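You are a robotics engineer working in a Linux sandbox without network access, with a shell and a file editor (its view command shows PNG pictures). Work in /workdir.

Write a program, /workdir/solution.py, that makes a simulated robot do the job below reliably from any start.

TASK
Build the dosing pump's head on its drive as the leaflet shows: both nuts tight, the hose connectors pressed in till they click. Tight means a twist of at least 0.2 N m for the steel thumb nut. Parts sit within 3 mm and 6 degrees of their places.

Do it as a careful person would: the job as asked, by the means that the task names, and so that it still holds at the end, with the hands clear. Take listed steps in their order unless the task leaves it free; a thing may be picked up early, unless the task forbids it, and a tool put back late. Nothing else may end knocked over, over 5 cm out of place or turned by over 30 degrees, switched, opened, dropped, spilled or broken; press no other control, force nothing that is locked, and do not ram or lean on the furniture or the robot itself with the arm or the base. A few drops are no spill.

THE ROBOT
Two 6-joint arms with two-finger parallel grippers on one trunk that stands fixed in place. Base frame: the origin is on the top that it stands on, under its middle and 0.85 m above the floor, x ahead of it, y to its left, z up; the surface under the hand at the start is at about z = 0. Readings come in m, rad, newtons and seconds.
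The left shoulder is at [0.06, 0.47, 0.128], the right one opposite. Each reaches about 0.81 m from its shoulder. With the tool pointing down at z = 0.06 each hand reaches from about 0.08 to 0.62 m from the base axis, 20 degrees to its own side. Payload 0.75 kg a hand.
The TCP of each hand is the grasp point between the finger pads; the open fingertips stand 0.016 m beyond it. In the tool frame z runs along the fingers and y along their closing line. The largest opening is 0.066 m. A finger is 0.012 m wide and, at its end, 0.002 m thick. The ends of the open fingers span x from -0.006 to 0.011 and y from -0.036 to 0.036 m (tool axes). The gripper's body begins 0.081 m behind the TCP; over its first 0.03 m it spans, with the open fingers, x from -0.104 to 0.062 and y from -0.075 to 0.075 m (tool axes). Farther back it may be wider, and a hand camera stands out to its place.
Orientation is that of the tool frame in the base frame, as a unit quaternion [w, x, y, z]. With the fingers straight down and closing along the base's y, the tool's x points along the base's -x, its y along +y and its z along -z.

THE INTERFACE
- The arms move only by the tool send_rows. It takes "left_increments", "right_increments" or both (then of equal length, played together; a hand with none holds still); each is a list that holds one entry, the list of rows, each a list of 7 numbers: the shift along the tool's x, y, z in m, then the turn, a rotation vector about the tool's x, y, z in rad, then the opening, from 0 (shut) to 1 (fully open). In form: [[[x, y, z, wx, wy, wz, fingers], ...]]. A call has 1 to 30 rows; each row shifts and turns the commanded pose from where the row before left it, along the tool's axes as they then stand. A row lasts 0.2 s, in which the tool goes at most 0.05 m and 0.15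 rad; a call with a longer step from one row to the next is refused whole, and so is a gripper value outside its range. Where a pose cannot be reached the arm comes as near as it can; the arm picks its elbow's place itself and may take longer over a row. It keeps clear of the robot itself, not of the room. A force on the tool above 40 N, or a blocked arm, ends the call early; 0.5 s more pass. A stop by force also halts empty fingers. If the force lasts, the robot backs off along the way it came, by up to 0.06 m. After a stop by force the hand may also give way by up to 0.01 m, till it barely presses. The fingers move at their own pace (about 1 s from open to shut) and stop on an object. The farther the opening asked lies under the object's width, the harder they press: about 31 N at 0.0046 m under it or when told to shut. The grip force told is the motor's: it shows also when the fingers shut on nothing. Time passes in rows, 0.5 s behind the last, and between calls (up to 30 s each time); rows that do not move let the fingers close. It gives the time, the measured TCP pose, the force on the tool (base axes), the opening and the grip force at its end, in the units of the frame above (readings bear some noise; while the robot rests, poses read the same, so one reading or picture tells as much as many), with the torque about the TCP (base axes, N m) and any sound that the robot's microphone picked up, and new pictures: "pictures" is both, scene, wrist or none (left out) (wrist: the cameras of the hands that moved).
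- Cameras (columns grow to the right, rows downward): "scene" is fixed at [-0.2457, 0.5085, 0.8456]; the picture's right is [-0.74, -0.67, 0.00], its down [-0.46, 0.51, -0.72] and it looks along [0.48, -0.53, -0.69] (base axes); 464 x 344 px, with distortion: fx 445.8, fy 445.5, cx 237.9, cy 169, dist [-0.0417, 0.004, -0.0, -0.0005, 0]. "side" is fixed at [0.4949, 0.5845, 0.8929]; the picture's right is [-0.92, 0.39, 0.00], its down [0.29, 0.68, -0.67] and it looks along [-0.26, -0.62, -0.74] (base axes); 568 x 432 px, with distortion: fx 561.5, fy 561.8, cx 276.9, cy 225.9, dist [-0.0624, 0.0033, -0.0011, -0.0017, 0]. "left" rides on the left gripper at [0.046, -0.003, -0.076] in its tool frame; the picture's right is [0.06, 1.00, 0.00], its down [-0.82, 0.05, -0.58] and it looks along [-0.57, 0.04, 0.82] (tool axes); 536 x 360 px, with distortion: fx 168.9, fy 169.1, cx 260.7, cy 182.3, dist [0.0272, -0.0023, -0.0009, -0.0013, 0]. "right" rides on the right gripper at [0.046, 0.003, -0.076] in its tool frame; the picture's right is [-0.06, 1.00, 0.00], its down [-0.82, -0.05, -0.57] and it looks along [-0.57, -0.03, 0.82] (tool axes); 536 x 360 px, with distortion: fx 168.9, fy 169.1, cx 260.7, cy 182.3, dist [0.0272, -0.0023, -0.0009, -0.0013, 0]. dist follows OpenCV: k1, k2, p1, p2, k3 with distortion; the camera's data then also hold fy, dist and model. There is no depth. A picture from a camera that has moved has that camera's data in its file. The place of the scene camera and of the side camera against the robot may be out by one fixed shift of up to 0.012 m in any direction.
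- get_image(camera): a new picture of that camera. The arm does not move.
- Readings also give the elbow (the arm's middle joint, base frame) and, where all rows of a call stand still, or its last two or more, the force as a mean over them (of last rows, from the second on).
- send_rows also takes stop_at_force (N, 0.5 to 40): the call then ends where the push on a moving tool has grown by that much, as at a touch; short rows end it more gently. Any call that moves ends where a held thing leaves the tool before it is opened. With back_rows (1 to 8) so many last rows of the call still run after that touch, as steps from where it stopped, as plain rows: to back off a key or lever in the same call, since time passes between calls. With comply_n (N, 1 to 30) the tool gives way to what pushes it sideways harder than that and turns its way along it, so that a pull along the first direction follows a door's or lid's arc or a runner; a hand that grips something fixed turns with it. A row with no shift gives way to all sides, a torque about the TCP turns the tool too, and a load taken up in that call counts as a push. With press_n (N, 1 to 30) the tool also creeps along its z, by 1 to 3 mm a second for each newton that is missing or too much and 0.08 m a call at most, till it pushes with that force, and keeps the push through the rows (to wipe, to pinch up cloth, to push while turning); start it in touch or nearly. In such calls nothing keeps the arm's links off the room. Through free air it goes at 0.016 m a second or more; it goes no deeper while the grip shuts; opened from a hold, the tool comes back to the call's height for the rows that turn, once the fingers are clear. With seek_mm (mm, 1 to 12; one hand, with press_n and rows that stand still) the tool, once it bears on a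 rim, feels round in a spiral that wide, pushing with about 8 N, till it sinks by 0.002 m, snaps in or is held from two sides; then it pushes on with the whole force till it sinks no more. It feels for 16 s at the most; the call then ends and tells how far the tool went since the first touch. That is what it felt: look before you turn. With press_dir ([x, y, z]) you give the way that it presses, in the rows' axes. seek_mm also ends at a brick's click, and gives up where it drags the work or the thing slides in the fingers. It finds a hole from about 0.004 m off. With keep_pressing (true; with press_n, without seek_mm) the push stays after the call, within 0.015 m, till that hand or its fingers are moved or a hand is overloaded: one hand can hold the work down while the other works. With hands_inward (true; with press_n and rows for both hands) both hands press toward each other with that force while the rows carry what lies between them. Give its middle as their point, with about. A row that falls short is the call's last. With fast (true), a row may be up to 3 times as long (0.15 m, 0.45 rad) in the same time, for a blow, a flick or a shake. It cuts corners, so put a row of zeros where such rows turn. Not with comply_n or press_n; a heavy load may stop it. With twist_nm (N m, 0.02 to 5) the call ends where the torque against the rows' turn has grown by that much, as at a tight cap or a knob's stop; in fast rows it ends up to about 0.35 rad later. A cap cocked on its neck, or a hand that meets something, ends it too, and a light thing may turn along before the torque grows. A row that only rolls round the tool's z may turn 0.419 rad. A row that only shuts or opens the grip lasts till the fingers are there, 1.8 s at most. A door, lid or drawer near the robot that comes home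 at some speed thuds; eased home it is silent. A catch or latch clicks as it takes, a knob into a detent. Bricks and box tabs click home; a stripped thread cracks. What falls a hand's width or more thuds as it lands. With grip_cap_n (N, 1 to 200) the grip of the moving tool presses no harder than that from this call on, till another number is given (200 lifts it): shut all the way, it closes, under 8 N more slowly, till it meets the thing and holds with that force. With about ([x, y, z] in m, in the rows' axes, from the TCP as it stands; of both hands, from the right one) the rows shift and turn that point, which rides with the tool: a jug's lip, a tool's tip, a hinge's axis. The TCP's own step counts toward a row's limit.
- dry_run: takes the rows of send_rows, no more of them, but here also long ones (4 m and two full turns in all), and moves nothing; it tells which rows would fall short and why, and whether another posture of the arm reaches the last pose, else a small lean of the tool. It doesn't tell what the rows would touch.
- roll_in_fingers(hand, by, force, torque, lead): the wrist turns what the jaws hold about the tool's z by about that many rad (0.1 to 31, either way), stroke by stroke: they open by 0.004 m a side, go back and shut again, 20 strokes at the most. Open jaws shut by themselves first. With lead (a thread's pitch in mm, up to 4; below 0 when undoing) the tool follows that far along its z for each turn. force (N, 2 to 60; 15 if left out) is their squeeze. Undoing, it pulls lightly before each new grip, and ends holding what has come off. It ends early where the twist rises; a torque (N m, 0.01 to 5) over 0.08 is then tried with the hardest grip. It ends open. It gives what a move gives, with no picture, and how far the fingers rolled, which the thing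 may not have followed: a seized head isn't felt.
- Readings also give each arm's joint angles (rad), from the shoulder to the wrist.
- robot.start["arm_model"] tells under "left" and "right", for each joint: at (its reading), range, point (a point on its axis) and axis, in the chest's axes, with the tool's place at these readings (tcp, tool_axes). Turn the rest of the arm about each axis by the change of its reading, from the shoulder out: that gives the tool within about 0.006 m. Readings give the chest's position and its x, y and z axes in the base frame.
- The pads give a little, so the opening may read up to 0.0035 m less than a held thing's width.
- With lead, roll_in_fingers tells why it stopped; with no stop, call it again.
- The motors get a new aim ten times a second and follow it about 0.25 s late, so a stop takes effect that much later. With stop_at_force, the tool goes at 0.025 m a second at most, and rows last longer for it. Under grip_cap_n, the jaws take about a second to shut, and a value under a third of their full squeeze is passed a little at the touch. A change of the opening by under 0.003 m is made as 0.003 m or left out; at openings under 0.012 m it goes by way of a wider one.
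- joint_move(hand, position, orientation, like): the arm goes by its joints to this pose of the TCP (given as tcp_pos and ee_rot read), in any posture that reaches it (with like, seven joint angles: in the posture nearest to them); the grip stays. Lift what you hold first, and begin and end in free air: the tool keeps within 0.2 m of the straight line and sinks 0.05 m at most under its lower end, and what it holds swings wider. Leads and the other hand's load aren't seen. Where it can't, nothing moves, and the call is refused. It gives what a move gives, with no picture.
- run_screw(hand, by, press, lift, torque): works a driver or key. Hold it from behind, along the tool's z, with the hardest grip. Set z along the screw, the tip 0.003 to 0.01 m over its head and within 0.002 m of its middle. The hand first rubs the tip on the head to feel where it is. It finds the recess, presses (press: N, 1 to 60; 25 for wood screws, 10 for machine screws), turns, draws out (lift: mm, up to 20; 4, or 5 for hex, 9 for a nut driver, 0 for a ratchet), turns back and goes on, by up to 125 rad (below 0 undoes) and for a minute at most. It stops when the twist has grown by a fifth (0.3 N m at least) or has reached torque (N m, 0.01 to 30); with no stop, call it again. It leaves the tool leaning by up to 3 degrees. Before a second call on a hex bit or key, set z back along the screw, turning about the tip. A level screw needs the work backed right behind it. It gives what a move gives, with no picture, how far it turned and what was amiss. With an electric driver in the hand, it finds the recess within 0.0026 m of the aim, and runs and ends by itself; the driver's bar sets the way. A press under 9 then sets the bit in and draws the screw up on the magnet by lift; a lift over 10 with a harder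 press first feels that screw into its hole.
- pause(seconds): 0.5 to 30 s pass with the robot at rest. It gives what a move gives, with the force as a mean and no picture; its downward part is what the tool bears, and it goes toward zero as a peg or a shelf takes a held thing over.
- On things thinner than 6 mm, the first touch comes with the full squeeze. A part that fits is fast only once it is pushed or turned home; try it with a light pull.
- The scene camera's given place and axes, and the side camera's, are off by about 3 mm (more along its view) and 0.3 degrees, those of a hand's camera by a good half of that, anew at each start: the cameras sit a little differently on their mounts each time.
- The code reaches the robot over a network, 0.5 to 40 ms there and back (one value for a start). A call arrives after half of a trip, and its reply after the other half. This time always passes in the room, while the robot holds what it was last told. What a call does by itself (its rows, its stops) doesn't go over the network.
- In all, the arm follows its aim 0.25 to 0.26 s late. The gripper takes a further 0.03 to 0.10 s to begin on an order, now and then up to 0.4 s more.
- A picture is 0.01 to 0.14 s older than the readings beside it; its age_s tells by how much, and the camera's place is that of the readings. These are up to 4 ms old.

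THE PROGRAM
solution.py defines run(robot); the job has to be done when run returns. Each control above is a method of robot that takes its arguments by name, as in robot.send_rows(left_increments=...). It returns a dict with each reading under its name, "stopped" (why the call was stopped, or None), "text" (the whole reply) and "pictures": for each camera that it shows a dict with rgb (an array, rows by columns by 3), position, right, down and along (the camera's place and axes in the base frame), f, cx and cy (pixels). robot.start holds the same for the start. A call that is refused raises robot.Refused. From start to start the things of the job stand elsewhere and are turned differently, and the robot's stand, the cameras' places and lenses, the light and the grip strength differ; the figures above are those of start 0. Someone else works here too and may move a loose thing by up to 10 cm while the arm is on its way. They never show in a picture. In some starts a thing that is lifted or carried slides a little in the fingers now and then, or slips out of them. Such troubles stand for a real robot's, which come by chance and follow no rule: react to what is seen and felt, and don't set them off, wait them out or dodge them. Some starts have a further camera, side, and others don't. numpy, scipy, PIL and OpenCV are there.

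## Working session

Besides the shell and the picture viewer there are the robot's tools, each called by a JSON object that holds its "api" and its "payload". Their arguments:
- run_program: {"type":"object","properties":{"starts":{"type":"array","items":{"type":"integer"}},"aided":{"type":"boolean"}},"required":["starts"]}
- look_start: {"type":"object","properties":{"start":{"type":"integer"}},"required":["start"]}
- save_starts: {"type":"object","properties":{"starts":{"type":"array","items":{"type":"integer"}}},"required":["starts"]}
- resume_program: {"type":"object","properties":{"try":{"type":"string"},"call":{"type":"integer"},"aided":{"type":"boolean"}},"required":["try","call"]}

Start 0 reads:
clock: 0.0
left_tcp_pos: [0.3955, 0.4699, 0.2035]
left_ee_rot: [-0.007, 0.002, 1.0, 0.001]
left_force: [-0.3, -0.2, 0.2]
left_wrist_torque: [-0.04, -0.04, 0.02]
left_opening: 0.0659
left_grasp_force: 0.0
left_joint angles: [0.002, -0.066, 0.0, 1.73, -0.002, 1.492, -0.003]
left_elbow: [0.1001, 0.4698, 0.4309]
right_tcp_pos: [0.3953, -0.4694, 0.2033]
right_ee_rot: [-0.007, -0.001, 1.0, -0.002]
right_force: [-0.2, 0.3, -1.0]
right_wrist_torque: [0.02, 0.0, -0.03]
right_opening: 0.0659
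right_grasp_force: 0.1
right_joint angles: [0.003, -0.066, 0.0, 1.731, -0.003, 1.491, 0.002]
right_elbow: [0.1001, -0.47, 0.4311]
chest position: [0.0, -0.0001, 0.1281]
chest axes: [[1.0, 0.0, 0.0], [0.0, 1.0, 0.0], [0.0, 0.0, 1.0]]
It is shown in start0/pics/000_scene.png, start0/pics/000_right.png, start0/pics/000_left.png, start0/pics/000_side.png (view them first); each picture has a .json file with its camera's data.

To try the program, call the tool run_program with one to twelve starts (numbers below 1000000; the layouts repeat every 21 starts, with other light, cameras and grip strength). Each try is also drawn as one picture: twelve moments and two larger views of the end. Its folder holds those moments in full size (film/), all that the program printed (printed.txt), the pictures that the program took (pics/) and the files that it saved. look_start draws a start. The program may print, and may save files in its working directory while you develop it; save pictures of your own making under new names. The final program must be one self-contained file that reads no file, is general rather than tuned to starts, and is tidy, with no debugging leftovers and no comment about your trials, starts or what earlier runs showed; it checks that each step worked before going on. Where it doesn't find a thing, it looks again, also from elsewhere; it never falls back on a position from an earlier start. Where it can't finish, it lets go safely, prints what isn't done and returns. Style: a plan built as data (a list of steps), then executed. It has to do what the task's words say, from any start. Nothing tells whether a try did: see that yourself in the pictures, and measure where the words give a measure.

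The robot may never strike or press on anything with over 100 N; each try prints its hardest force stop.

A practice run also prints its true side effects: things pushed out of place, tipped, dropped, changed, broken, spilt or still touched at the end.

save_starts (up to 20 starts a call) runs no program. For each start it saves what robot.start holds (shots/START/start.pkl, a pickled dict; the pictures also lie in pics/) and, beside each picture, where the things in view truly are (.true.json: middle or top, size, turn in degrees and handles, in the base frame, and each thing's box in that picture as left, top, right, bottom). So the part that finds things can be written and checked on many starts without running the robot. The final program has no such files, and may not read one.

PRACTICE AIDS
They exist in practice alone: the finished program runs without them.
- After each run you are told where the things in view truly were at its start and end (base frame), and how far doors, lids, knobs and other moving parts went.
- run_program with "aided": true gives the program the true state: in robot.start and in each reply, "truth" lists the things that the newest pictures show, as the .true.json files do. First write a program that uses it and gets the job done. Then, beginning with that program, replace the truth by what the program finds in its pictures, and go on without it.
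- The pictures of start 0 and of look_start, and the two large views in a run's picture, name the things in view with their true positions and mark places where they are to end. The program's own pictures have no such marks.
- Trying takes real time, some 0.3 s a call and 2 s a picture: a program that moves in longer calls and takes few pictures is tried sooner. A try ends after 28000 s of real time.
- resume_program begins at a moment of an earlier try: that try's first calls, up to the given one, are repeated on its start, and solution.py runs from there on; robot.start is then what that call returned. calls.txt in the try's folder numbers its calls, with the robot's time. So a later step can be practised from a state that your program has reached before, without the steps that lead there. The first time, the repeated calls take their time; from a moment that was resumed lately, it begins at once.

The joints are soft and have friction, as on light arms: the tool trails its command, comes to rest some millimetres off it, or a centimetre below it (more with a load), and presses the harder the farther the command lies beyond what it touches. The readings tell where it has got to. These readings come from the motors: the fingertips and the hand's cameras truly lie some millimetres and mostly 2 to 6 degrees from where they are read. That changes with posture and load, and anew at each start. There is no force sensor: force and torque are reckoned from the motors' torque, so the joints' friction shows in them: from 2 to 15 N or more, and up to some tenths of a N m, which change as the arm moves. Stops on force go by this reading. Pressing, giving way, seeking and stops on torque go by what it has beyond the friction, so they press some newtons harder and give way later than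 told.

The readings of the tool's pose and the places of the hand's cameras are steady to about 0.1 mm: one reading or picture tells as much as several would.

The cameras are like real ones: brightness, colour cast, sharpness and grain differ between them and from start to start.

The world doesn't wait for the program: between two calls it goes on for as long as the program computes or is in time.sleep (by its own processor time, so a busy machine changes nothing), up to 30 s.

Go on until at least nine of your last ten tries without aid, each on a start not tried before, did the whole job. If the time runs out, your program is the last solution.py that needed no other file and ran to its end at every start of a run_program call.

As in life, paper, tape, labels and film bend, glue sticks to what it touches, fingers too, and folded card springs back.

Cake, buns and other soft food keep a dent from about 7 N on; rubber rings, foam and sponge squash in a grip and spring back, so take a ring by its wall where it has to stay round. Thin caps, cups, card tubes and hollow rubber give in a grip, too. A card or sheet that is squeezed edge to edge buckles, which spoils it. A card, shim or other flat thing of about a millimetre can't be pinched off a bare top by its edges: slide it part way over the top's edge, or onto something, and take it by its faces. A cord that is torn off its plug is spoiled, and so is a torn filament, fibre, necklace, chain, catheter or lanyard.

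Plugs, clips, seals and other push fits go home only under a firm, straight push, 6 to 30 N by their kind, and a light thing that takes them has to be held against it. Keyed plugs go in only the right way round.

```bash
cd /workdir; ls -laR . | head -50; cat start0/pics/*.json; nproc; free -g; python3 --version
```

```text
.:
total 16
drwxr-xr-x  4 agent agent 4096 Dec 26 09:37 .
drwxr-xr-x 22 root  root  4096 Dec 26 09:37 ..
drwxr-xr-x  2 agent agent 4096 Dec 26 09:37 pics
drwxr-xr-x  3 agent agent 4096 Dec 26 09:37 start0

./pics:
total 8
drwxr-xr-x 2 agent agent 4096 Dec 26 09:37 .
drwxr-xr-x 4 agent agent 4096 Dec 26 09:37 ..

./start0:
total 12
drwxr-xr-x 3 agent agent 4096 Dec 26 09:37 .
drwxr-xr-x 4 agent agent 4096 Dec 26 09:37 ..
drwxr-xr-x 2 agent agent 4096 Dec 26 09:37 pics

./start0/pics:
total 1076
drwxr-xr-x 2 agent agent   4096 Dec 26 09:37 .
drwxr-xr-x 3 agent agent   4096 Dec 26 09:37 ..
-rw-r--r-- 1 agent agent    278 Jan  1  1970 000_left.json
-rw-r--r-- 1 agent agent 245908 Jan  1  1970 000_left.png
-rw-r--r-- 1 agent agent    280 Jan  1  1970 000_right.json
-rw-r--r-- 1 agent agent 229132 Jan  1  1970 000_right.png
-rw-r--r-- 1 agent agent    276 Jan  1  1970 000_scene.json
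-rw-r--r-- 1 agent agent 235299 Jan  1  1970 000_scene.png
-rw-r--r-- 1 agent agent    276 Jan  1  1970 000_side.json
-rw-r--r-- 1 agent agent 360277 Jan  1  1970 000_side.png
{"position": [0.3503, 0.4675, 0.2796], "right": [-0.0546, 0.9985, 0.0029], "down": [0.8245, 0.0434, 0.5641], "along": [0.5631, 0.0333, -0.8257], "f": 168.9, "cx": 260.7, "cy": 182.3, "fy": 169.1, "dist": [0.0272, -0.0023, -0.0009, -0.0013, 0], "model": "radial", "age_s": 0.049}{"position": [0.3511, -0.4669, 0.2797], "right": [0.0587, 0.9983, -0.0041], "down": [0.8245, -0.0463, 0.5639], "along": [0.5628, -0.0365, -0.8258], "f": 168.9, "cx": 260.7, "cy": 182.3, "fy": 169.1, "dist": [0.0272, -0.0023, -0.0009, -0.0013, 0], "model": "radial", "age_s": 0.04}{"position": [-0.2457, 0.5085, 0.8456], "right": [-0.7413, -0.6712, 0.0], "down": [-0.4648, 0.5134, -0.7214], "along": [0.4842, -0.5348, -0.6926], "f": 445.8, "cx": 237.9, "cy": 169.0, "fy": 445.5, "dist": [-0.0417, 0.004, -0.0, -0.0005, 0], "model": "radial", "age_s": 0.041}{"position": [0.4949, 0.5845, 0.8929], "right": [-0.9225, 0.3859, 0.0], "down": [0.2861, 0.684, -0.6711], "along": [-0.259, -0.6191, -0.7414], "f": 561.5, "cx": 276.9, "cy": 225.9, "fy": 561.8, "dist": [-0.0624, 0.0033, -0.0011, -0.0017, 0], "model": "radial", "age_s": 0.047}2
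               total        used        free      shared  buff/cache   available
Mem:               3           0           3           0           0           3
Swap:              0           0           0
Python 3.13.15
```

View /workdir/start0/pics/000_scene.png

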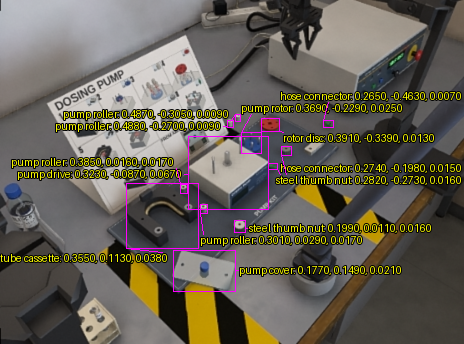

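View /workdir/start0/pics/000_side.png

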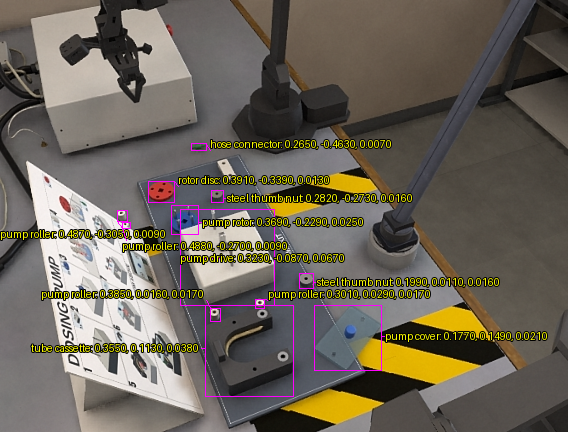

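View /workdir/start0/pics/000_left.png

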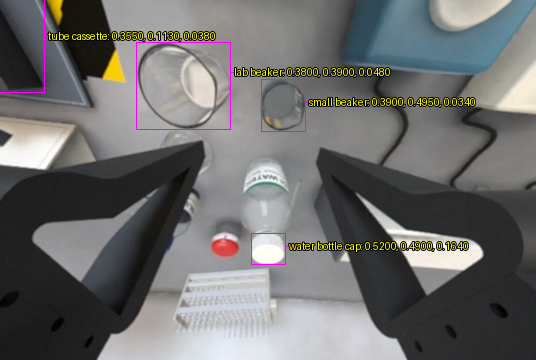

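View /workdir/start0/pics/000_right.png

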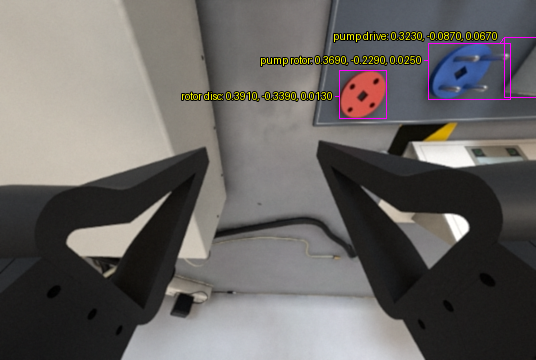

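{"api": "save_starts", "payload": {"starts": [0,1,2,3,4,5,6,7,8,9,10,11,12,13,14,15,16,17,18,19]}}

```text
shots/0: start.pkl, pics/000_scene.true.json, pics/000_right.true.json, pics/000_left.true.json, pics/000_side.true.json
shots/1: start.pkl, pics/000_scene.true.json, pics/000_right.true.json, pics/000_left.true.json, pics/000_side.true.json
shots/2: start.pkl, pics/000_scene.true.json, pics/000_right.true.json, pics/000_left.true.json, pics/000_side.true.json
shots/3: start.pkl, pics/000_scene.true.json, pics/000_right.true.json, pics/000_left.true.json, pics/000_side.true.json
shots/4: start.pkl, pics/000_scene.true.json, pics/000_right.true.json, pics/000_left.true.json, pics/000_side.true.json
shots/5: start.pkl, pics/000_scene.true.json, pics/000_right.true.json, pics/000_left.true.json, pics/000_side.true.json
shots/6: start.pkl, pics/000_scene.true.json, pics/000_right.true.json, pics/000_left.true.json, pics/000_side.true.json
shots/7: start.pkl, pics/000_scene.true.json, pics/000_right.true.json, pics/000_left.true.json, pics/000_side.true.json
shots/8: start.pkl, pics/000_scene.true.json, pics/000_right.true.json, pics/000_left.true.json, pics/000_side.true.json
shots/9: start.pkl, pics/000_scene.true.json, pics/000_right.true.json, pics/000_left.true.json, pics/000_side.true.json
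shots/10: start.pkl, pics/000_scene.true.json, pics/000_right.true.json, pics/000_left.true.json, pics/000_side.true.json
shots/11: start.pkl, pics/000_scene.true.json, pics/000_right.true.json, pics/000_left.true.json, pics/000_side.true.json
shots/12: start.pkl, pics/000_scene.true.json, pics/000_right.true.json, pics/000_left.true.json, pics/000_side.true.json
shots/13: start.pkl, pics/000_scene.true.json, pics/000_right.true.json, pics/000_left.true.json, pics/000_side.true.json
shots/14: start.pkl, pics/000_scene.true.json, pics/000_right.true.json, pics/000_left.true.json, pics/000_side.true.json
shots/15: start.pkl, pics/000_scene.true.json, pics/000_right.true.json, pics/000_left.true.json, pics/000_side.true.json
shots/16: start.pkl, pics/000_scene.true.json, pics/000_right.true.json, pics/000_left.true.json, pics/000_side.true.json
shots/17: start.pkl, pics/000_scene.true.json, pics/000_right.true.json, pics/000_left.true.json, pics/000_side.true.json
shots/18: start.pkl, pics/000_scene.true.json, pics/000_right.true.json, pics/000_left.true.json, pics/000_side.true.json
shots/19: start.pkl, pics/000_scene.true.json, pics/000_right.true.json, pics/000_left.true.json, pics/000_side.true.json
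```

{"api": "save_starts", "payload": {"starts": [20]}}

```text
shots/20: start.pkl, pics/000_scene.true.json, pics/000_right.true.json, pics/000_left.true.json, pics/000_side.true.json
```

```bash
cd /workdir; ls -R shots/0; cat shots/0/pics/000_scene.true.json; echo; python3 -c "
import pickle,numpy as np
d=pickle.load(open('shots/0/start.pkl','rb'))
for k,v in d.items():
    if k=='pictures':
        for c,p in v.items():
            print(c,{a:(b.shape if hasattr(b,'shape') and b.ndim>1 else b) for a,b in p.items()})
    else: print(k,':',v)
"; pip list 2>/dev/null
```

```text
shots/0:
pics
start.pkl

shots/0/pics:
000_left.json
000_left.png
000_left.true.json
000_right.json
000_right.png
000_right.true.json
000_scene.json
000_scene.png
000_scene.true.json
000_side.json
000_side.png
000_side.true.json
{"time_s": 0.0, "things": [{"name": "pump drive", "centre": [0.323, -0.087, 0.067], "size": [0.15, 0.14, 0.118], "yaw": -90.0, "tilt": 0, "foot_top_z": [0.008, 0.126], "box": [188, 136, 268, 209]}, {"name": "pump rotor", "centre": [0.369, -0.229, 0.025], "size": [0.056, 0.056, 0.034], "yaw": -45.0, "tilt": 0, "foot_top_z": [0.008, 0.042], "box": [241, 132, 261, 153]}, {"name": "pump roller", "centre": [0.301, 0.029, 0.017], "size": [0.016, 0.016, 0.017], "yaw": -4.0, "tilt": 0, "foot_top_z": [0.008, 0.025], "box": [200, 204, 207, 213]}, {"name": "pump roller", "centre": [0.385, 0.016, 0.017], "size": [0.016, 0.016, 0.017], "yaw": -99.0, "tilt": 0, "foot_top_z": [0.008, 0.025], "box": [180, 184, 187, 193]}, {"name": "pump roller", "centre": [0.487, -0.305, 0.009], "size": [0.016, 0.016, 0.017], "yaw": 10.0, "tilt": 0, "foot_top_z": [0.0, 0.017], "box": [235, 114, 240, 121]}, {"name": "pump roller", "centre": [0.488, -0.27, 0.009], "size": [0.016, 0.016, 0.017], "yaw":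 -25.0, "tilt": 0, "foot_top_z": [0.0, 0.017], "box": [227, 120, 233, 127]}, {"name": "rotor disc", "centre": [0.391, -0.339, 0.013], "size": [0.056, 0.056, 0.009], "yaw": 145.0, "tilt": 0, "foot_top_z": [0.008, 0.017], "box": [261, 118, 279, 131]}, {"name": "tube cassette", "centre": [0.355, 0.113, 0.038], "size": [0.124, 0.116, 0.059], "yaw": -90.0, "tilt": 0, "foot_top_z": [0.008, 0.067], "box": [126, 183, 198, 248]}, {"name": "pump cover", "centre": [0.177, 0.149, 0.021], "size": [0.124, 0.068, 0.026], "yaw": 30.0, "tilt": 6, "foot_top_z": [0.0, 0.041], "box": [173, 250, 235, 291]}, {"name": "steel thumb nut", "centre": [0.199, 0.011, 0.016], "size": [0.026, 0.026, 0.016], "yaw": -22.0, "tilt": 0, "foot_top_z": [0.008, 0.024], "box": [234, 220, 245, 232]}, {"name": "hose connector", "centre": [0.274, -0.198, 0.015], "size": [0.014, 0.014, 0.036], "yaw": -74.0, "tilt": 91, "foot_top_z": [0.007, 0.023], "box": [268, 163, 277, 169]}, {"name": "steel thumb nut", "centre": [0.282, -0.273, 0.016], "size": [0.026, 0.026, 0.016], "yaw": -180.0, "tilt": 0, "foot_top_z": [0.008, 0.024], "box": [281, 146, 291, 155]}, {"name": "hose connector", "centre": [0.265, -0.463, 0.007], "size": [0.014, 0.014, 0.036], "yaw": 175.0, "tilt": 91, "foot_top_z": [0.0, 0.014], "box": [323, 120, 333, 127]}, {"name": "water bottle cap", "centre": [0.52, 0.49, 0.164], "size": [0.036, 0.036, 0.016], "yaw": -85.0, "tilt": 0, "foot_top_z": [0.156, 0.172]}, {"name": "small beaker", "centre": [0.39, 0.495, 0.034], "size": [0.054, 0.051, 0.068], "yaw": -120.0, "tilt": 0, "foot_top_z": [0.0, 0.068]}, {"name": "lab beaker", "centre": [0.38, 0.39, 0.048], "size": [0.075, 0.071, 0.095], "yaw": -70.0, "tilt": 0, "foot_top_z": [0.0, 0.095]}]}
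stopped : None
text : clock: 0.0
left_tcp_pos: [0.3955, 0.4699, 0.2035]
left_ee_rot: [-0.007, 0.002, 1.0, 0.001]
left_force: [-0.3, -0.2, 0.2]
left_wrist_torque: [-0.04, -0.04, 0.02]
left_opening: 0.0659
left_grasp_force: 0.0
left_joint angles: [0.002, -0.066, 0.0, 1.73, -0.002, 1.492, -0.003]
left_elbow: [0.1001, 0.4698, 0.4309]
right_tcp_pos: [0.3953, -0.4694, 0.2033]
right_ee_rot: [-0.007, -0.001, 1.0, -0.002]
right_force: [-0.2, 0.3, -1.0]
right_wrist_torque: [0.02, 0.0, -0.03]
right_opening: 0.0659
right_grasp_force: 0.1
right_joint angles: [0.003, -0.066, 0.0, 1.731, -0.003, 1.491, 0.002]
right_elbow: [0.1001, -0.47, 0.4311]
chest position: [0.0, -0.0001, 0.1281]
chest axes: [[1.0, 0.0, 0.0], [0.0, 1.0, 0.0], [0.0, 0.0, 1.0]]
clock : 0.0
left_tcp_pos : [0.3955, 0.4699, 0.2035]
left_ee_rot : [-0.007, 0.002, 1.0, 0.001]
left_force : [-0.3, -0.2, 0.2]
left_wrist_torque : [-0.04, -0.04, 0.02]
left_opening : 0.0659
left_grasp_force : 0.0
left_joint angles : [0.002, -0.066, 0.0, 1.73, -0.002, 1.492, -0.003]
left_elbow : [0.1001, 0.4698, 0.4309]
right_tcp_pos : [0.3953, -0.4694, 0.2033]
right_ee_rot : [-0.007, -0.001, 1.0, -0.002]
right_force : [-0.2, 0.3, -1.0]
right_wrist_torque : [0.02, 0.0, -0.03]
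right_opening : 0.0659
right_grasp_force : 0.1
right_joint angles : [0.003, -0.066, 0.0, 1.731, -0.003, 1.491, 0.002]
right_elbow : [0.1001, -0.47, 0.4311]
chest position : [0.0, -0.0001, 0.1281]
chest axes : [[1.0, 0.0, 0.0], [0.0, 1.0, 0.0], [0.0, 0.0, 1.0]]
scene {'position': array([-0.2457,  0.5085,  0.8456]), 'right': array([-0.7413, -0.6712,  0.    ]), 'down': array([-0.4648,  0.5134, -0.7214]), 'along': array([ 0.4842, -0.5348, -0.6926]), 'f': 445.8, 'cx': 237.9, 'cy': 169.0, 'fy': 445.5, 'dist': array([-0.0417,  0.004 , -0.    , -0.0005,  0.    ]), 'model': 'radial', 'age_s': 0.041, 'rgb': (344, 464, 3)}
right {'position': array([ 0.3511, -0.4669,  0.2797]), 'right': array([ 0.0587,  0.9983, -0.0041]), 'down': array([ 0.8245, -0.0463,  0.5639]), 'along': array([ 0.5628, -0.0365, -0.8258]), 'f': 168.9, 'cx': 260.7, 'cy': 182.3, 'fy': 169.1, 'dist': array([ 0.0272, -0.0023, -0.0009, -0.0013,  0.    ]), 'model': 'radial', 'age_s': 0.04, 'rgb': (360, 536, 3)}
left {'position': array([0.3503, 0.4675, 0.2796]), 'right': array([-0.0546,  0.9985,  0.0029]), 'down': array([0.8245, 0.0434, 0.5641]), 'along': array([ 0.5631,  0.0333, -0.8257]), 'f': 168.9, 'cx': 260.7, 'cy': 182.3, 'fy': 169.1, 'dist': array([ 0.0272, -0.0023, -0.0009, -0.0013,  0.    ]), 'model': 'radial', 'age_s': 0.049, 'rgb': (360, 536, 3)}
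side {'position': array([0.4949, 0.5845, 0.8929]), 'right': array([-0.9225,  0.3859,  0.    ]), 'down': array([ 0.2861,  0.684 , -0.6711]), 'along': array([-0.259 , -0.6191, -0.7414]), 'f': 561.5, 'cx': 276.9, 'cy': 225.9, 'fy': 561.8, 'dist': array([-0.0624,  0.0033, -0.0011, -0.0017,  0.    ]), 'model': 'radial', 'age_s': 0.047, 'rgb': (432, 568, 3)}
arm_model : {'left': {'at': [0.00192, -0.06597, 0.0, 1.73032, -0.00244, 1.49191, -0.00384], 'range': [[-3.05433, 3.05433], [-1.81514, 1.22173], [0.0, 0.0], [0.03491, 3.10669], [-3.05433, 3.05433], [-1.8326, 2.19911], [-3.05433, 3.05433]], 'point': [[0.06, 0.47, -0.048], [0.06, 0.47, 0.0], [0.06, 0.47, 0.0], [0.0997, 0.4699, 0.3033], [0.2988, 0.4695, 0.2846], [0.3983, 0.4693, 0.2753], [0.3968, 0.4696, 0.1705]], 'axis': [[0.0, 0.0, -1.0], [0.0019, 1.0, 0.0], [0.0, 0.0, 0.0], [0.0019, 1.0, 0.0], [-0.9956, 0.0019, 0.0935], [0.0022, 1.0, 0.0024], [0.0147, -0.0025, 0.9999]], 'slides': [False, False, False, False, False, False, False], 'tcp': [0.3955, 0.4698, 0.0755], 'tool_axes': [[-0.9999, 0.0051, 0.0139], [0.0051, 1.0, 0.0024], [-0.0139, 0.0025, -0.9999]]}, 'right': {'at': [0.00279, -0.06632, 0.0, 1.73172, -0.00262, 1.49138, 0.00105], 'range': [[-3.05433, 3.05433], [-1.81514, 1.22173], [0.0, 0.0], [0.03491, 3.10669], [-3.05433, 3.05433], [-1.8326, 2.19911], [-3.05433, 3.05433]], 'point': [[0.06, -0.47, -0.048], [0.06, -0.47, 0.0], [0.06, -0.47, 0.0], [0.0995, -0.4699, 0.3033], [0.2986, -0.4693, 0.2844], [0.3982, -0.469, 0.275], [0.3966, -0.4693, 0.1703]], 'axis': [[0.0, 0.0, 1.0], [-0.0028, 1.0, 0.0], [0.0, 0.0, 0.0], [-0.0028, 1.0, 0.0], [0.9955, 0.0028, -0.0944], [-0.0031, 1.0, -0.0026], [-0.0151, -0.0027, -0.9999]], 'slides': [False, False, False, False, False, False, False], 'tcp': [0.3953, -0.4696, 0.0753], 'tool_axes': [[-0.9999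, -0.0011, 0.0143], [-0.0012, 1.0, -0.0026], [-0.0143, -0.0027, -0.9999]]}}
```

```bash
cd /workdir; python3 -m pip list 2>/dev/null; python3 -c "
import cv2,numpy,scipy,PIL;print(cv2.__version__,numpy.__version__,scipy.__version__,PIL.__version__)
import pkgutil;print([m.name for m in pkgutil.iter_modules() if 'site-packages' in str(m.module_finder)])"; which gcc g++ cc clang; lscpu | head -20
mkdir -p v; python3 -c "
import pickle,numpy as np,cv2
for s in range(21):
    d=pickle.load(open(f'shots/{s}/start.pkl','rb'))
    print(s,[(c,p['rgb'].shape,p['f'],np.round(p['position'],3).tolist()) for c,p in d['pictures'].items()])
d=pickle.load(open('shots/0/start.pkl','rb'))
for c in ['scene','side']:
    cv2.imwrite(f'v/{c}.png',cv2.resize(d['pictures'][c]['rgb'][:,:,::-1],None,fx=3,fy=3,interpolation=cv2.INTER_CUBIC))
"
```

```text
4.12.0 2.3.5 1.16.1 12.3.0
['OpenGL', 'PIL', 'absl', 'etils', 'fsspec', 'glfw', 'importlib_resources', 'mujoco', 'numpy', 'scipy', 'typing_extensions', 'zipp']
0 [('scene', (344, 464, 3), 445.8, [-0.246, 0.508, 0.846]), ('right', (360, 536, 3), 168.9, [0.351, -0.467, 0.28]), ('left', (360, 536, 3), 168.9, [0.35, 0.468, 0.28]), ('side', (432, 568, 3), 561.5, [0.495, 0.584, 0.893])]
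1 [('scene', (344, 464, 3), 380.3, [0.664, 0.235, 0.806]), ('right', (360, 536, 3), 168.9, [0.35, -0.467, 0.312]), ('left', (360, 536, 3), 168.9, [0.242, 0.005, 0.32]), ('side', (432, 568, 3), 561.5, [-0.178, -0.87, 1.059])]
2 [('scene', (344, 464, 3), 376.7, [0.78, -0.673, 0.534]), ('right', (360, 536, 3), 168.9, [0.349, -0.468, 0.279]), ('left', (360, 536, 3), 168.9, [0.35, 0.466, 0.279]), ('side', (432, 568, 3), 531.8, [-0.214, 0.588, 0.805])]
3 [('scene', (344, 464, 3), 431.2, [0.268, 0.025, 1.142]), ('right', (360, 536, 3), 168.9, [0.349, -0.468, 0.28]), ('left', (360, 536, 3), 168.9, [0.35, 0.468, 0.28]), ('side', (432, 568, 3), 459.6, [-0.252, 0.603, 0.767])]
4 [('scene', (344, 464, 3), 438.8, [-0.168, 0.472, 0.934]), ('right', (360, 536, 3), 168.9, [0.349, -0.466, 0.28]), ('left', (360, 536, 3), 168.9, [0.35, 0.467, 0.28]), ('side', (432, 568, 3), 499.9, [0.899, -0.397, 0.702])]
5 [('scene', (344, 464, 3), 400.2, [-0.101, 0.611, 0.872]), ('right', (360, 536, 3), 168.9, [0.349, -0.467, 0.28]), ('left', (360, 536, 3), 168.9, [0.35, 0.467, 0.28]), ('side', (432, 568, 3), 422.8, [0.879, -0.22, 0.872])]
6 [('scene', (344, 464, 3), 448.8, [-0.182, 0.454, 0.908]), ('right', (360, 536, 3), 168.9, [0.351, -0.467, 0.28]), ('left', (360, 536, 3), 168.9, [0.35, 0.467, 0.28]), ('side', (432, 568, 3), 561.5, [-0.591, 0.893, 1.371])]
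7 [('scene', (344, 464, 3), 434.0, [-0.225, 0.647, 0.718]), ('right', (360, 536, 3), 168.9, [0.349, -0.466, 0.28]), ('left', (360, 536, 3), 168.9, [0.35, 0.468, 0.28]), ('side', (432, 568, 3), 561.5, [0.88, 0.446, 0.718])]
8 [('scene', (344, 464, 3), 448.8, [-0.305, 0.601, 0.687]), ('right', (360, 536, 3), 168.9, [0.352, -0.468, 0.28]), ('left', (360, 536, 3), 168.9, [0.35, 0.468, 0.279]), ('side', (432, 568, 3), 561.5, [0.844, 0.544, 0.646])]
9 [('scene', (344, 464, 3), 379.8, [-0.251, 0.654, 0.737]), ('right', (360, 536, 3), 168.9, [0.35, -0.466, 0.28]), ('left', (360, 536, 3), 168.9, [0.35, 0.467, 0.28]), ('side', (432, 568, 3), 561.5, [0.87, 0.466, 0.736])]
10 [('scene', (344, 464, 3), 448.8, [-0.12, -0.832, 0.511]), ('right', (360, 536, 3), 168.9, [0.351, -0.469, 0.28]), ('left', (360, 536, 3), 168.9, [0.35, 0.466, 0.28]), ('side', (432, 568, 3), 484.2, [-0.086, 0.622, 0.835])]
11 [('scene', (344, 464, 3), 404.8, [0.797, -0.206, 0.825]), ('right', (360, 536, 3), 168.9, [0.351, -0.467, 0.317]), ('left', (360, 536, 3), 168.9, [0.242, 0.011, 0.321]), ('side', (432, 568, 3), 485.5, [0.055, 0.417, 0.825])]
12 [('scene', (344, 464, 3), 416.7, [-0.024, -0.242, 1.078]), ('right', (360, 536, 3), 168.9, [0.35, -0.465, 0.279]), ('left', (360, 536, 3), 168.9, [0.35, 0.467, 0.28]), ('side', (432, 568, 3), 561.5, [-0.334, 0.681, 1.152])]
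13 [('scene', (344, 464, 3), 448.8, [-0.277, 0.48, 0.792]), ('right', (360, 536, 3), 168.9, [0.349, -0.466, 0.28]), ('left', (360, 536, 3), 168.9, [0.35, 0.468, 0.28]), ('side', (432, 568, 3), 558.3, [0.803, 0.607, 0.654])]
14 [('scene', (344, 464, 3), 390.1, [-0.119, 0.605, 0.816]), ('right', (360, 536, 3), 168.9, [0.348, -0.467, 0.279]), ('left', (360, 536, 3), 168.9, [0.35, 0.467, 0.28]), ('side', (432, 568, 3), 561.5, [0.881, 0.39, 0.816])]
15 [('scene', (344, 464, 3), 448.8, [-0.164, 0.479, 0.933]), ('right', (360, 536, 3), 168.9, [0.352, -0.466, 0.28]), ('left', (360, 536, 3), 168.9, [0.35, 0.467, 0.28]), ('side', (432, 568, 3), 561.5, [0.76, 0.425, 0.846])]
16 [('scene', (344, 464, 3), 436.6, [0.147, -0.916, 0.413]), ('right', (360, 536, 3), 168.9, [0.349, -0.467, 0.28]), ('left', (360, 536, 3), 168.9, [0.35, 0.466, 0.28]), ('side', (432, 568, 3), 561.5, [-0.242, 0.778, 1.128])]
17 [('scene', (344, 464, 3), 429.6, [0.163, -0.928, 0.404]), ('right', (360, 536, 3), 168.9, [0.349, -0.468, 0.28]), ('left', (360, 536, 3), 168.9, [0.35, 0.467, 0.28]), ('side', (432, 568, 3), 458.0, [-0.126, 0.537, 0.901])]
18 [('scene', (344, 464, 3), 395.0, [-0.043, -0.268, 1.061]), ('right', (360, 536, 3), 168.9, [0.349, -0.467, 0.28]), ('left', (360, 536, 3), 168.9, [0.35, 0.466, 0.28]), ('side', (432, 568, 3), 491.9, [-0.06, 0.633, 0.835])]
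19 [('scene', (344, 464, 3), 441.8, [0.79, 0.621, 0.653]), ('right', (360, 536, 3), 168.9, [0.35, -0.468, 0.28]), ('left', (360, 536, 3), 168.9, [0.35, 0.467, 0.28]), ('side', (432, 568, 3), 561.5, [-0.514, -0.868, 0.826])]
20 [('scene', (344, 464, 3), 417.1, [0.039, -0.898, 0.427]), ('right', (360, 536, 3), 168.9, [0.349, -0.467, 0.28]), ('left', (360, 536, 3), 168.9, [0.35, 0.467, 0.28]), ('side', (432, 568, 3), 514.9, [0.01, 0.516, 0.96])]which: no gcc in (/usr/local/sbin:/usr/local/bin:/usr/sbin:/usr/bin:/sbin:/bin)
which: no g++ in (/usr/local/sbin:/usr/local/bin:/usr/sbin:/usr/bin:/sbin:/bin)
which: no cc in (/usr/local/sbin:/usr/local/bin:/usr/sbin:/usr/bin:/sbin:/bin)
which: no clang in (/usr/local/sbin:/usr/local/bin:/usr/sbin:/usr/bin:/sbin:/bin)
bash: lscpu: command not found
```

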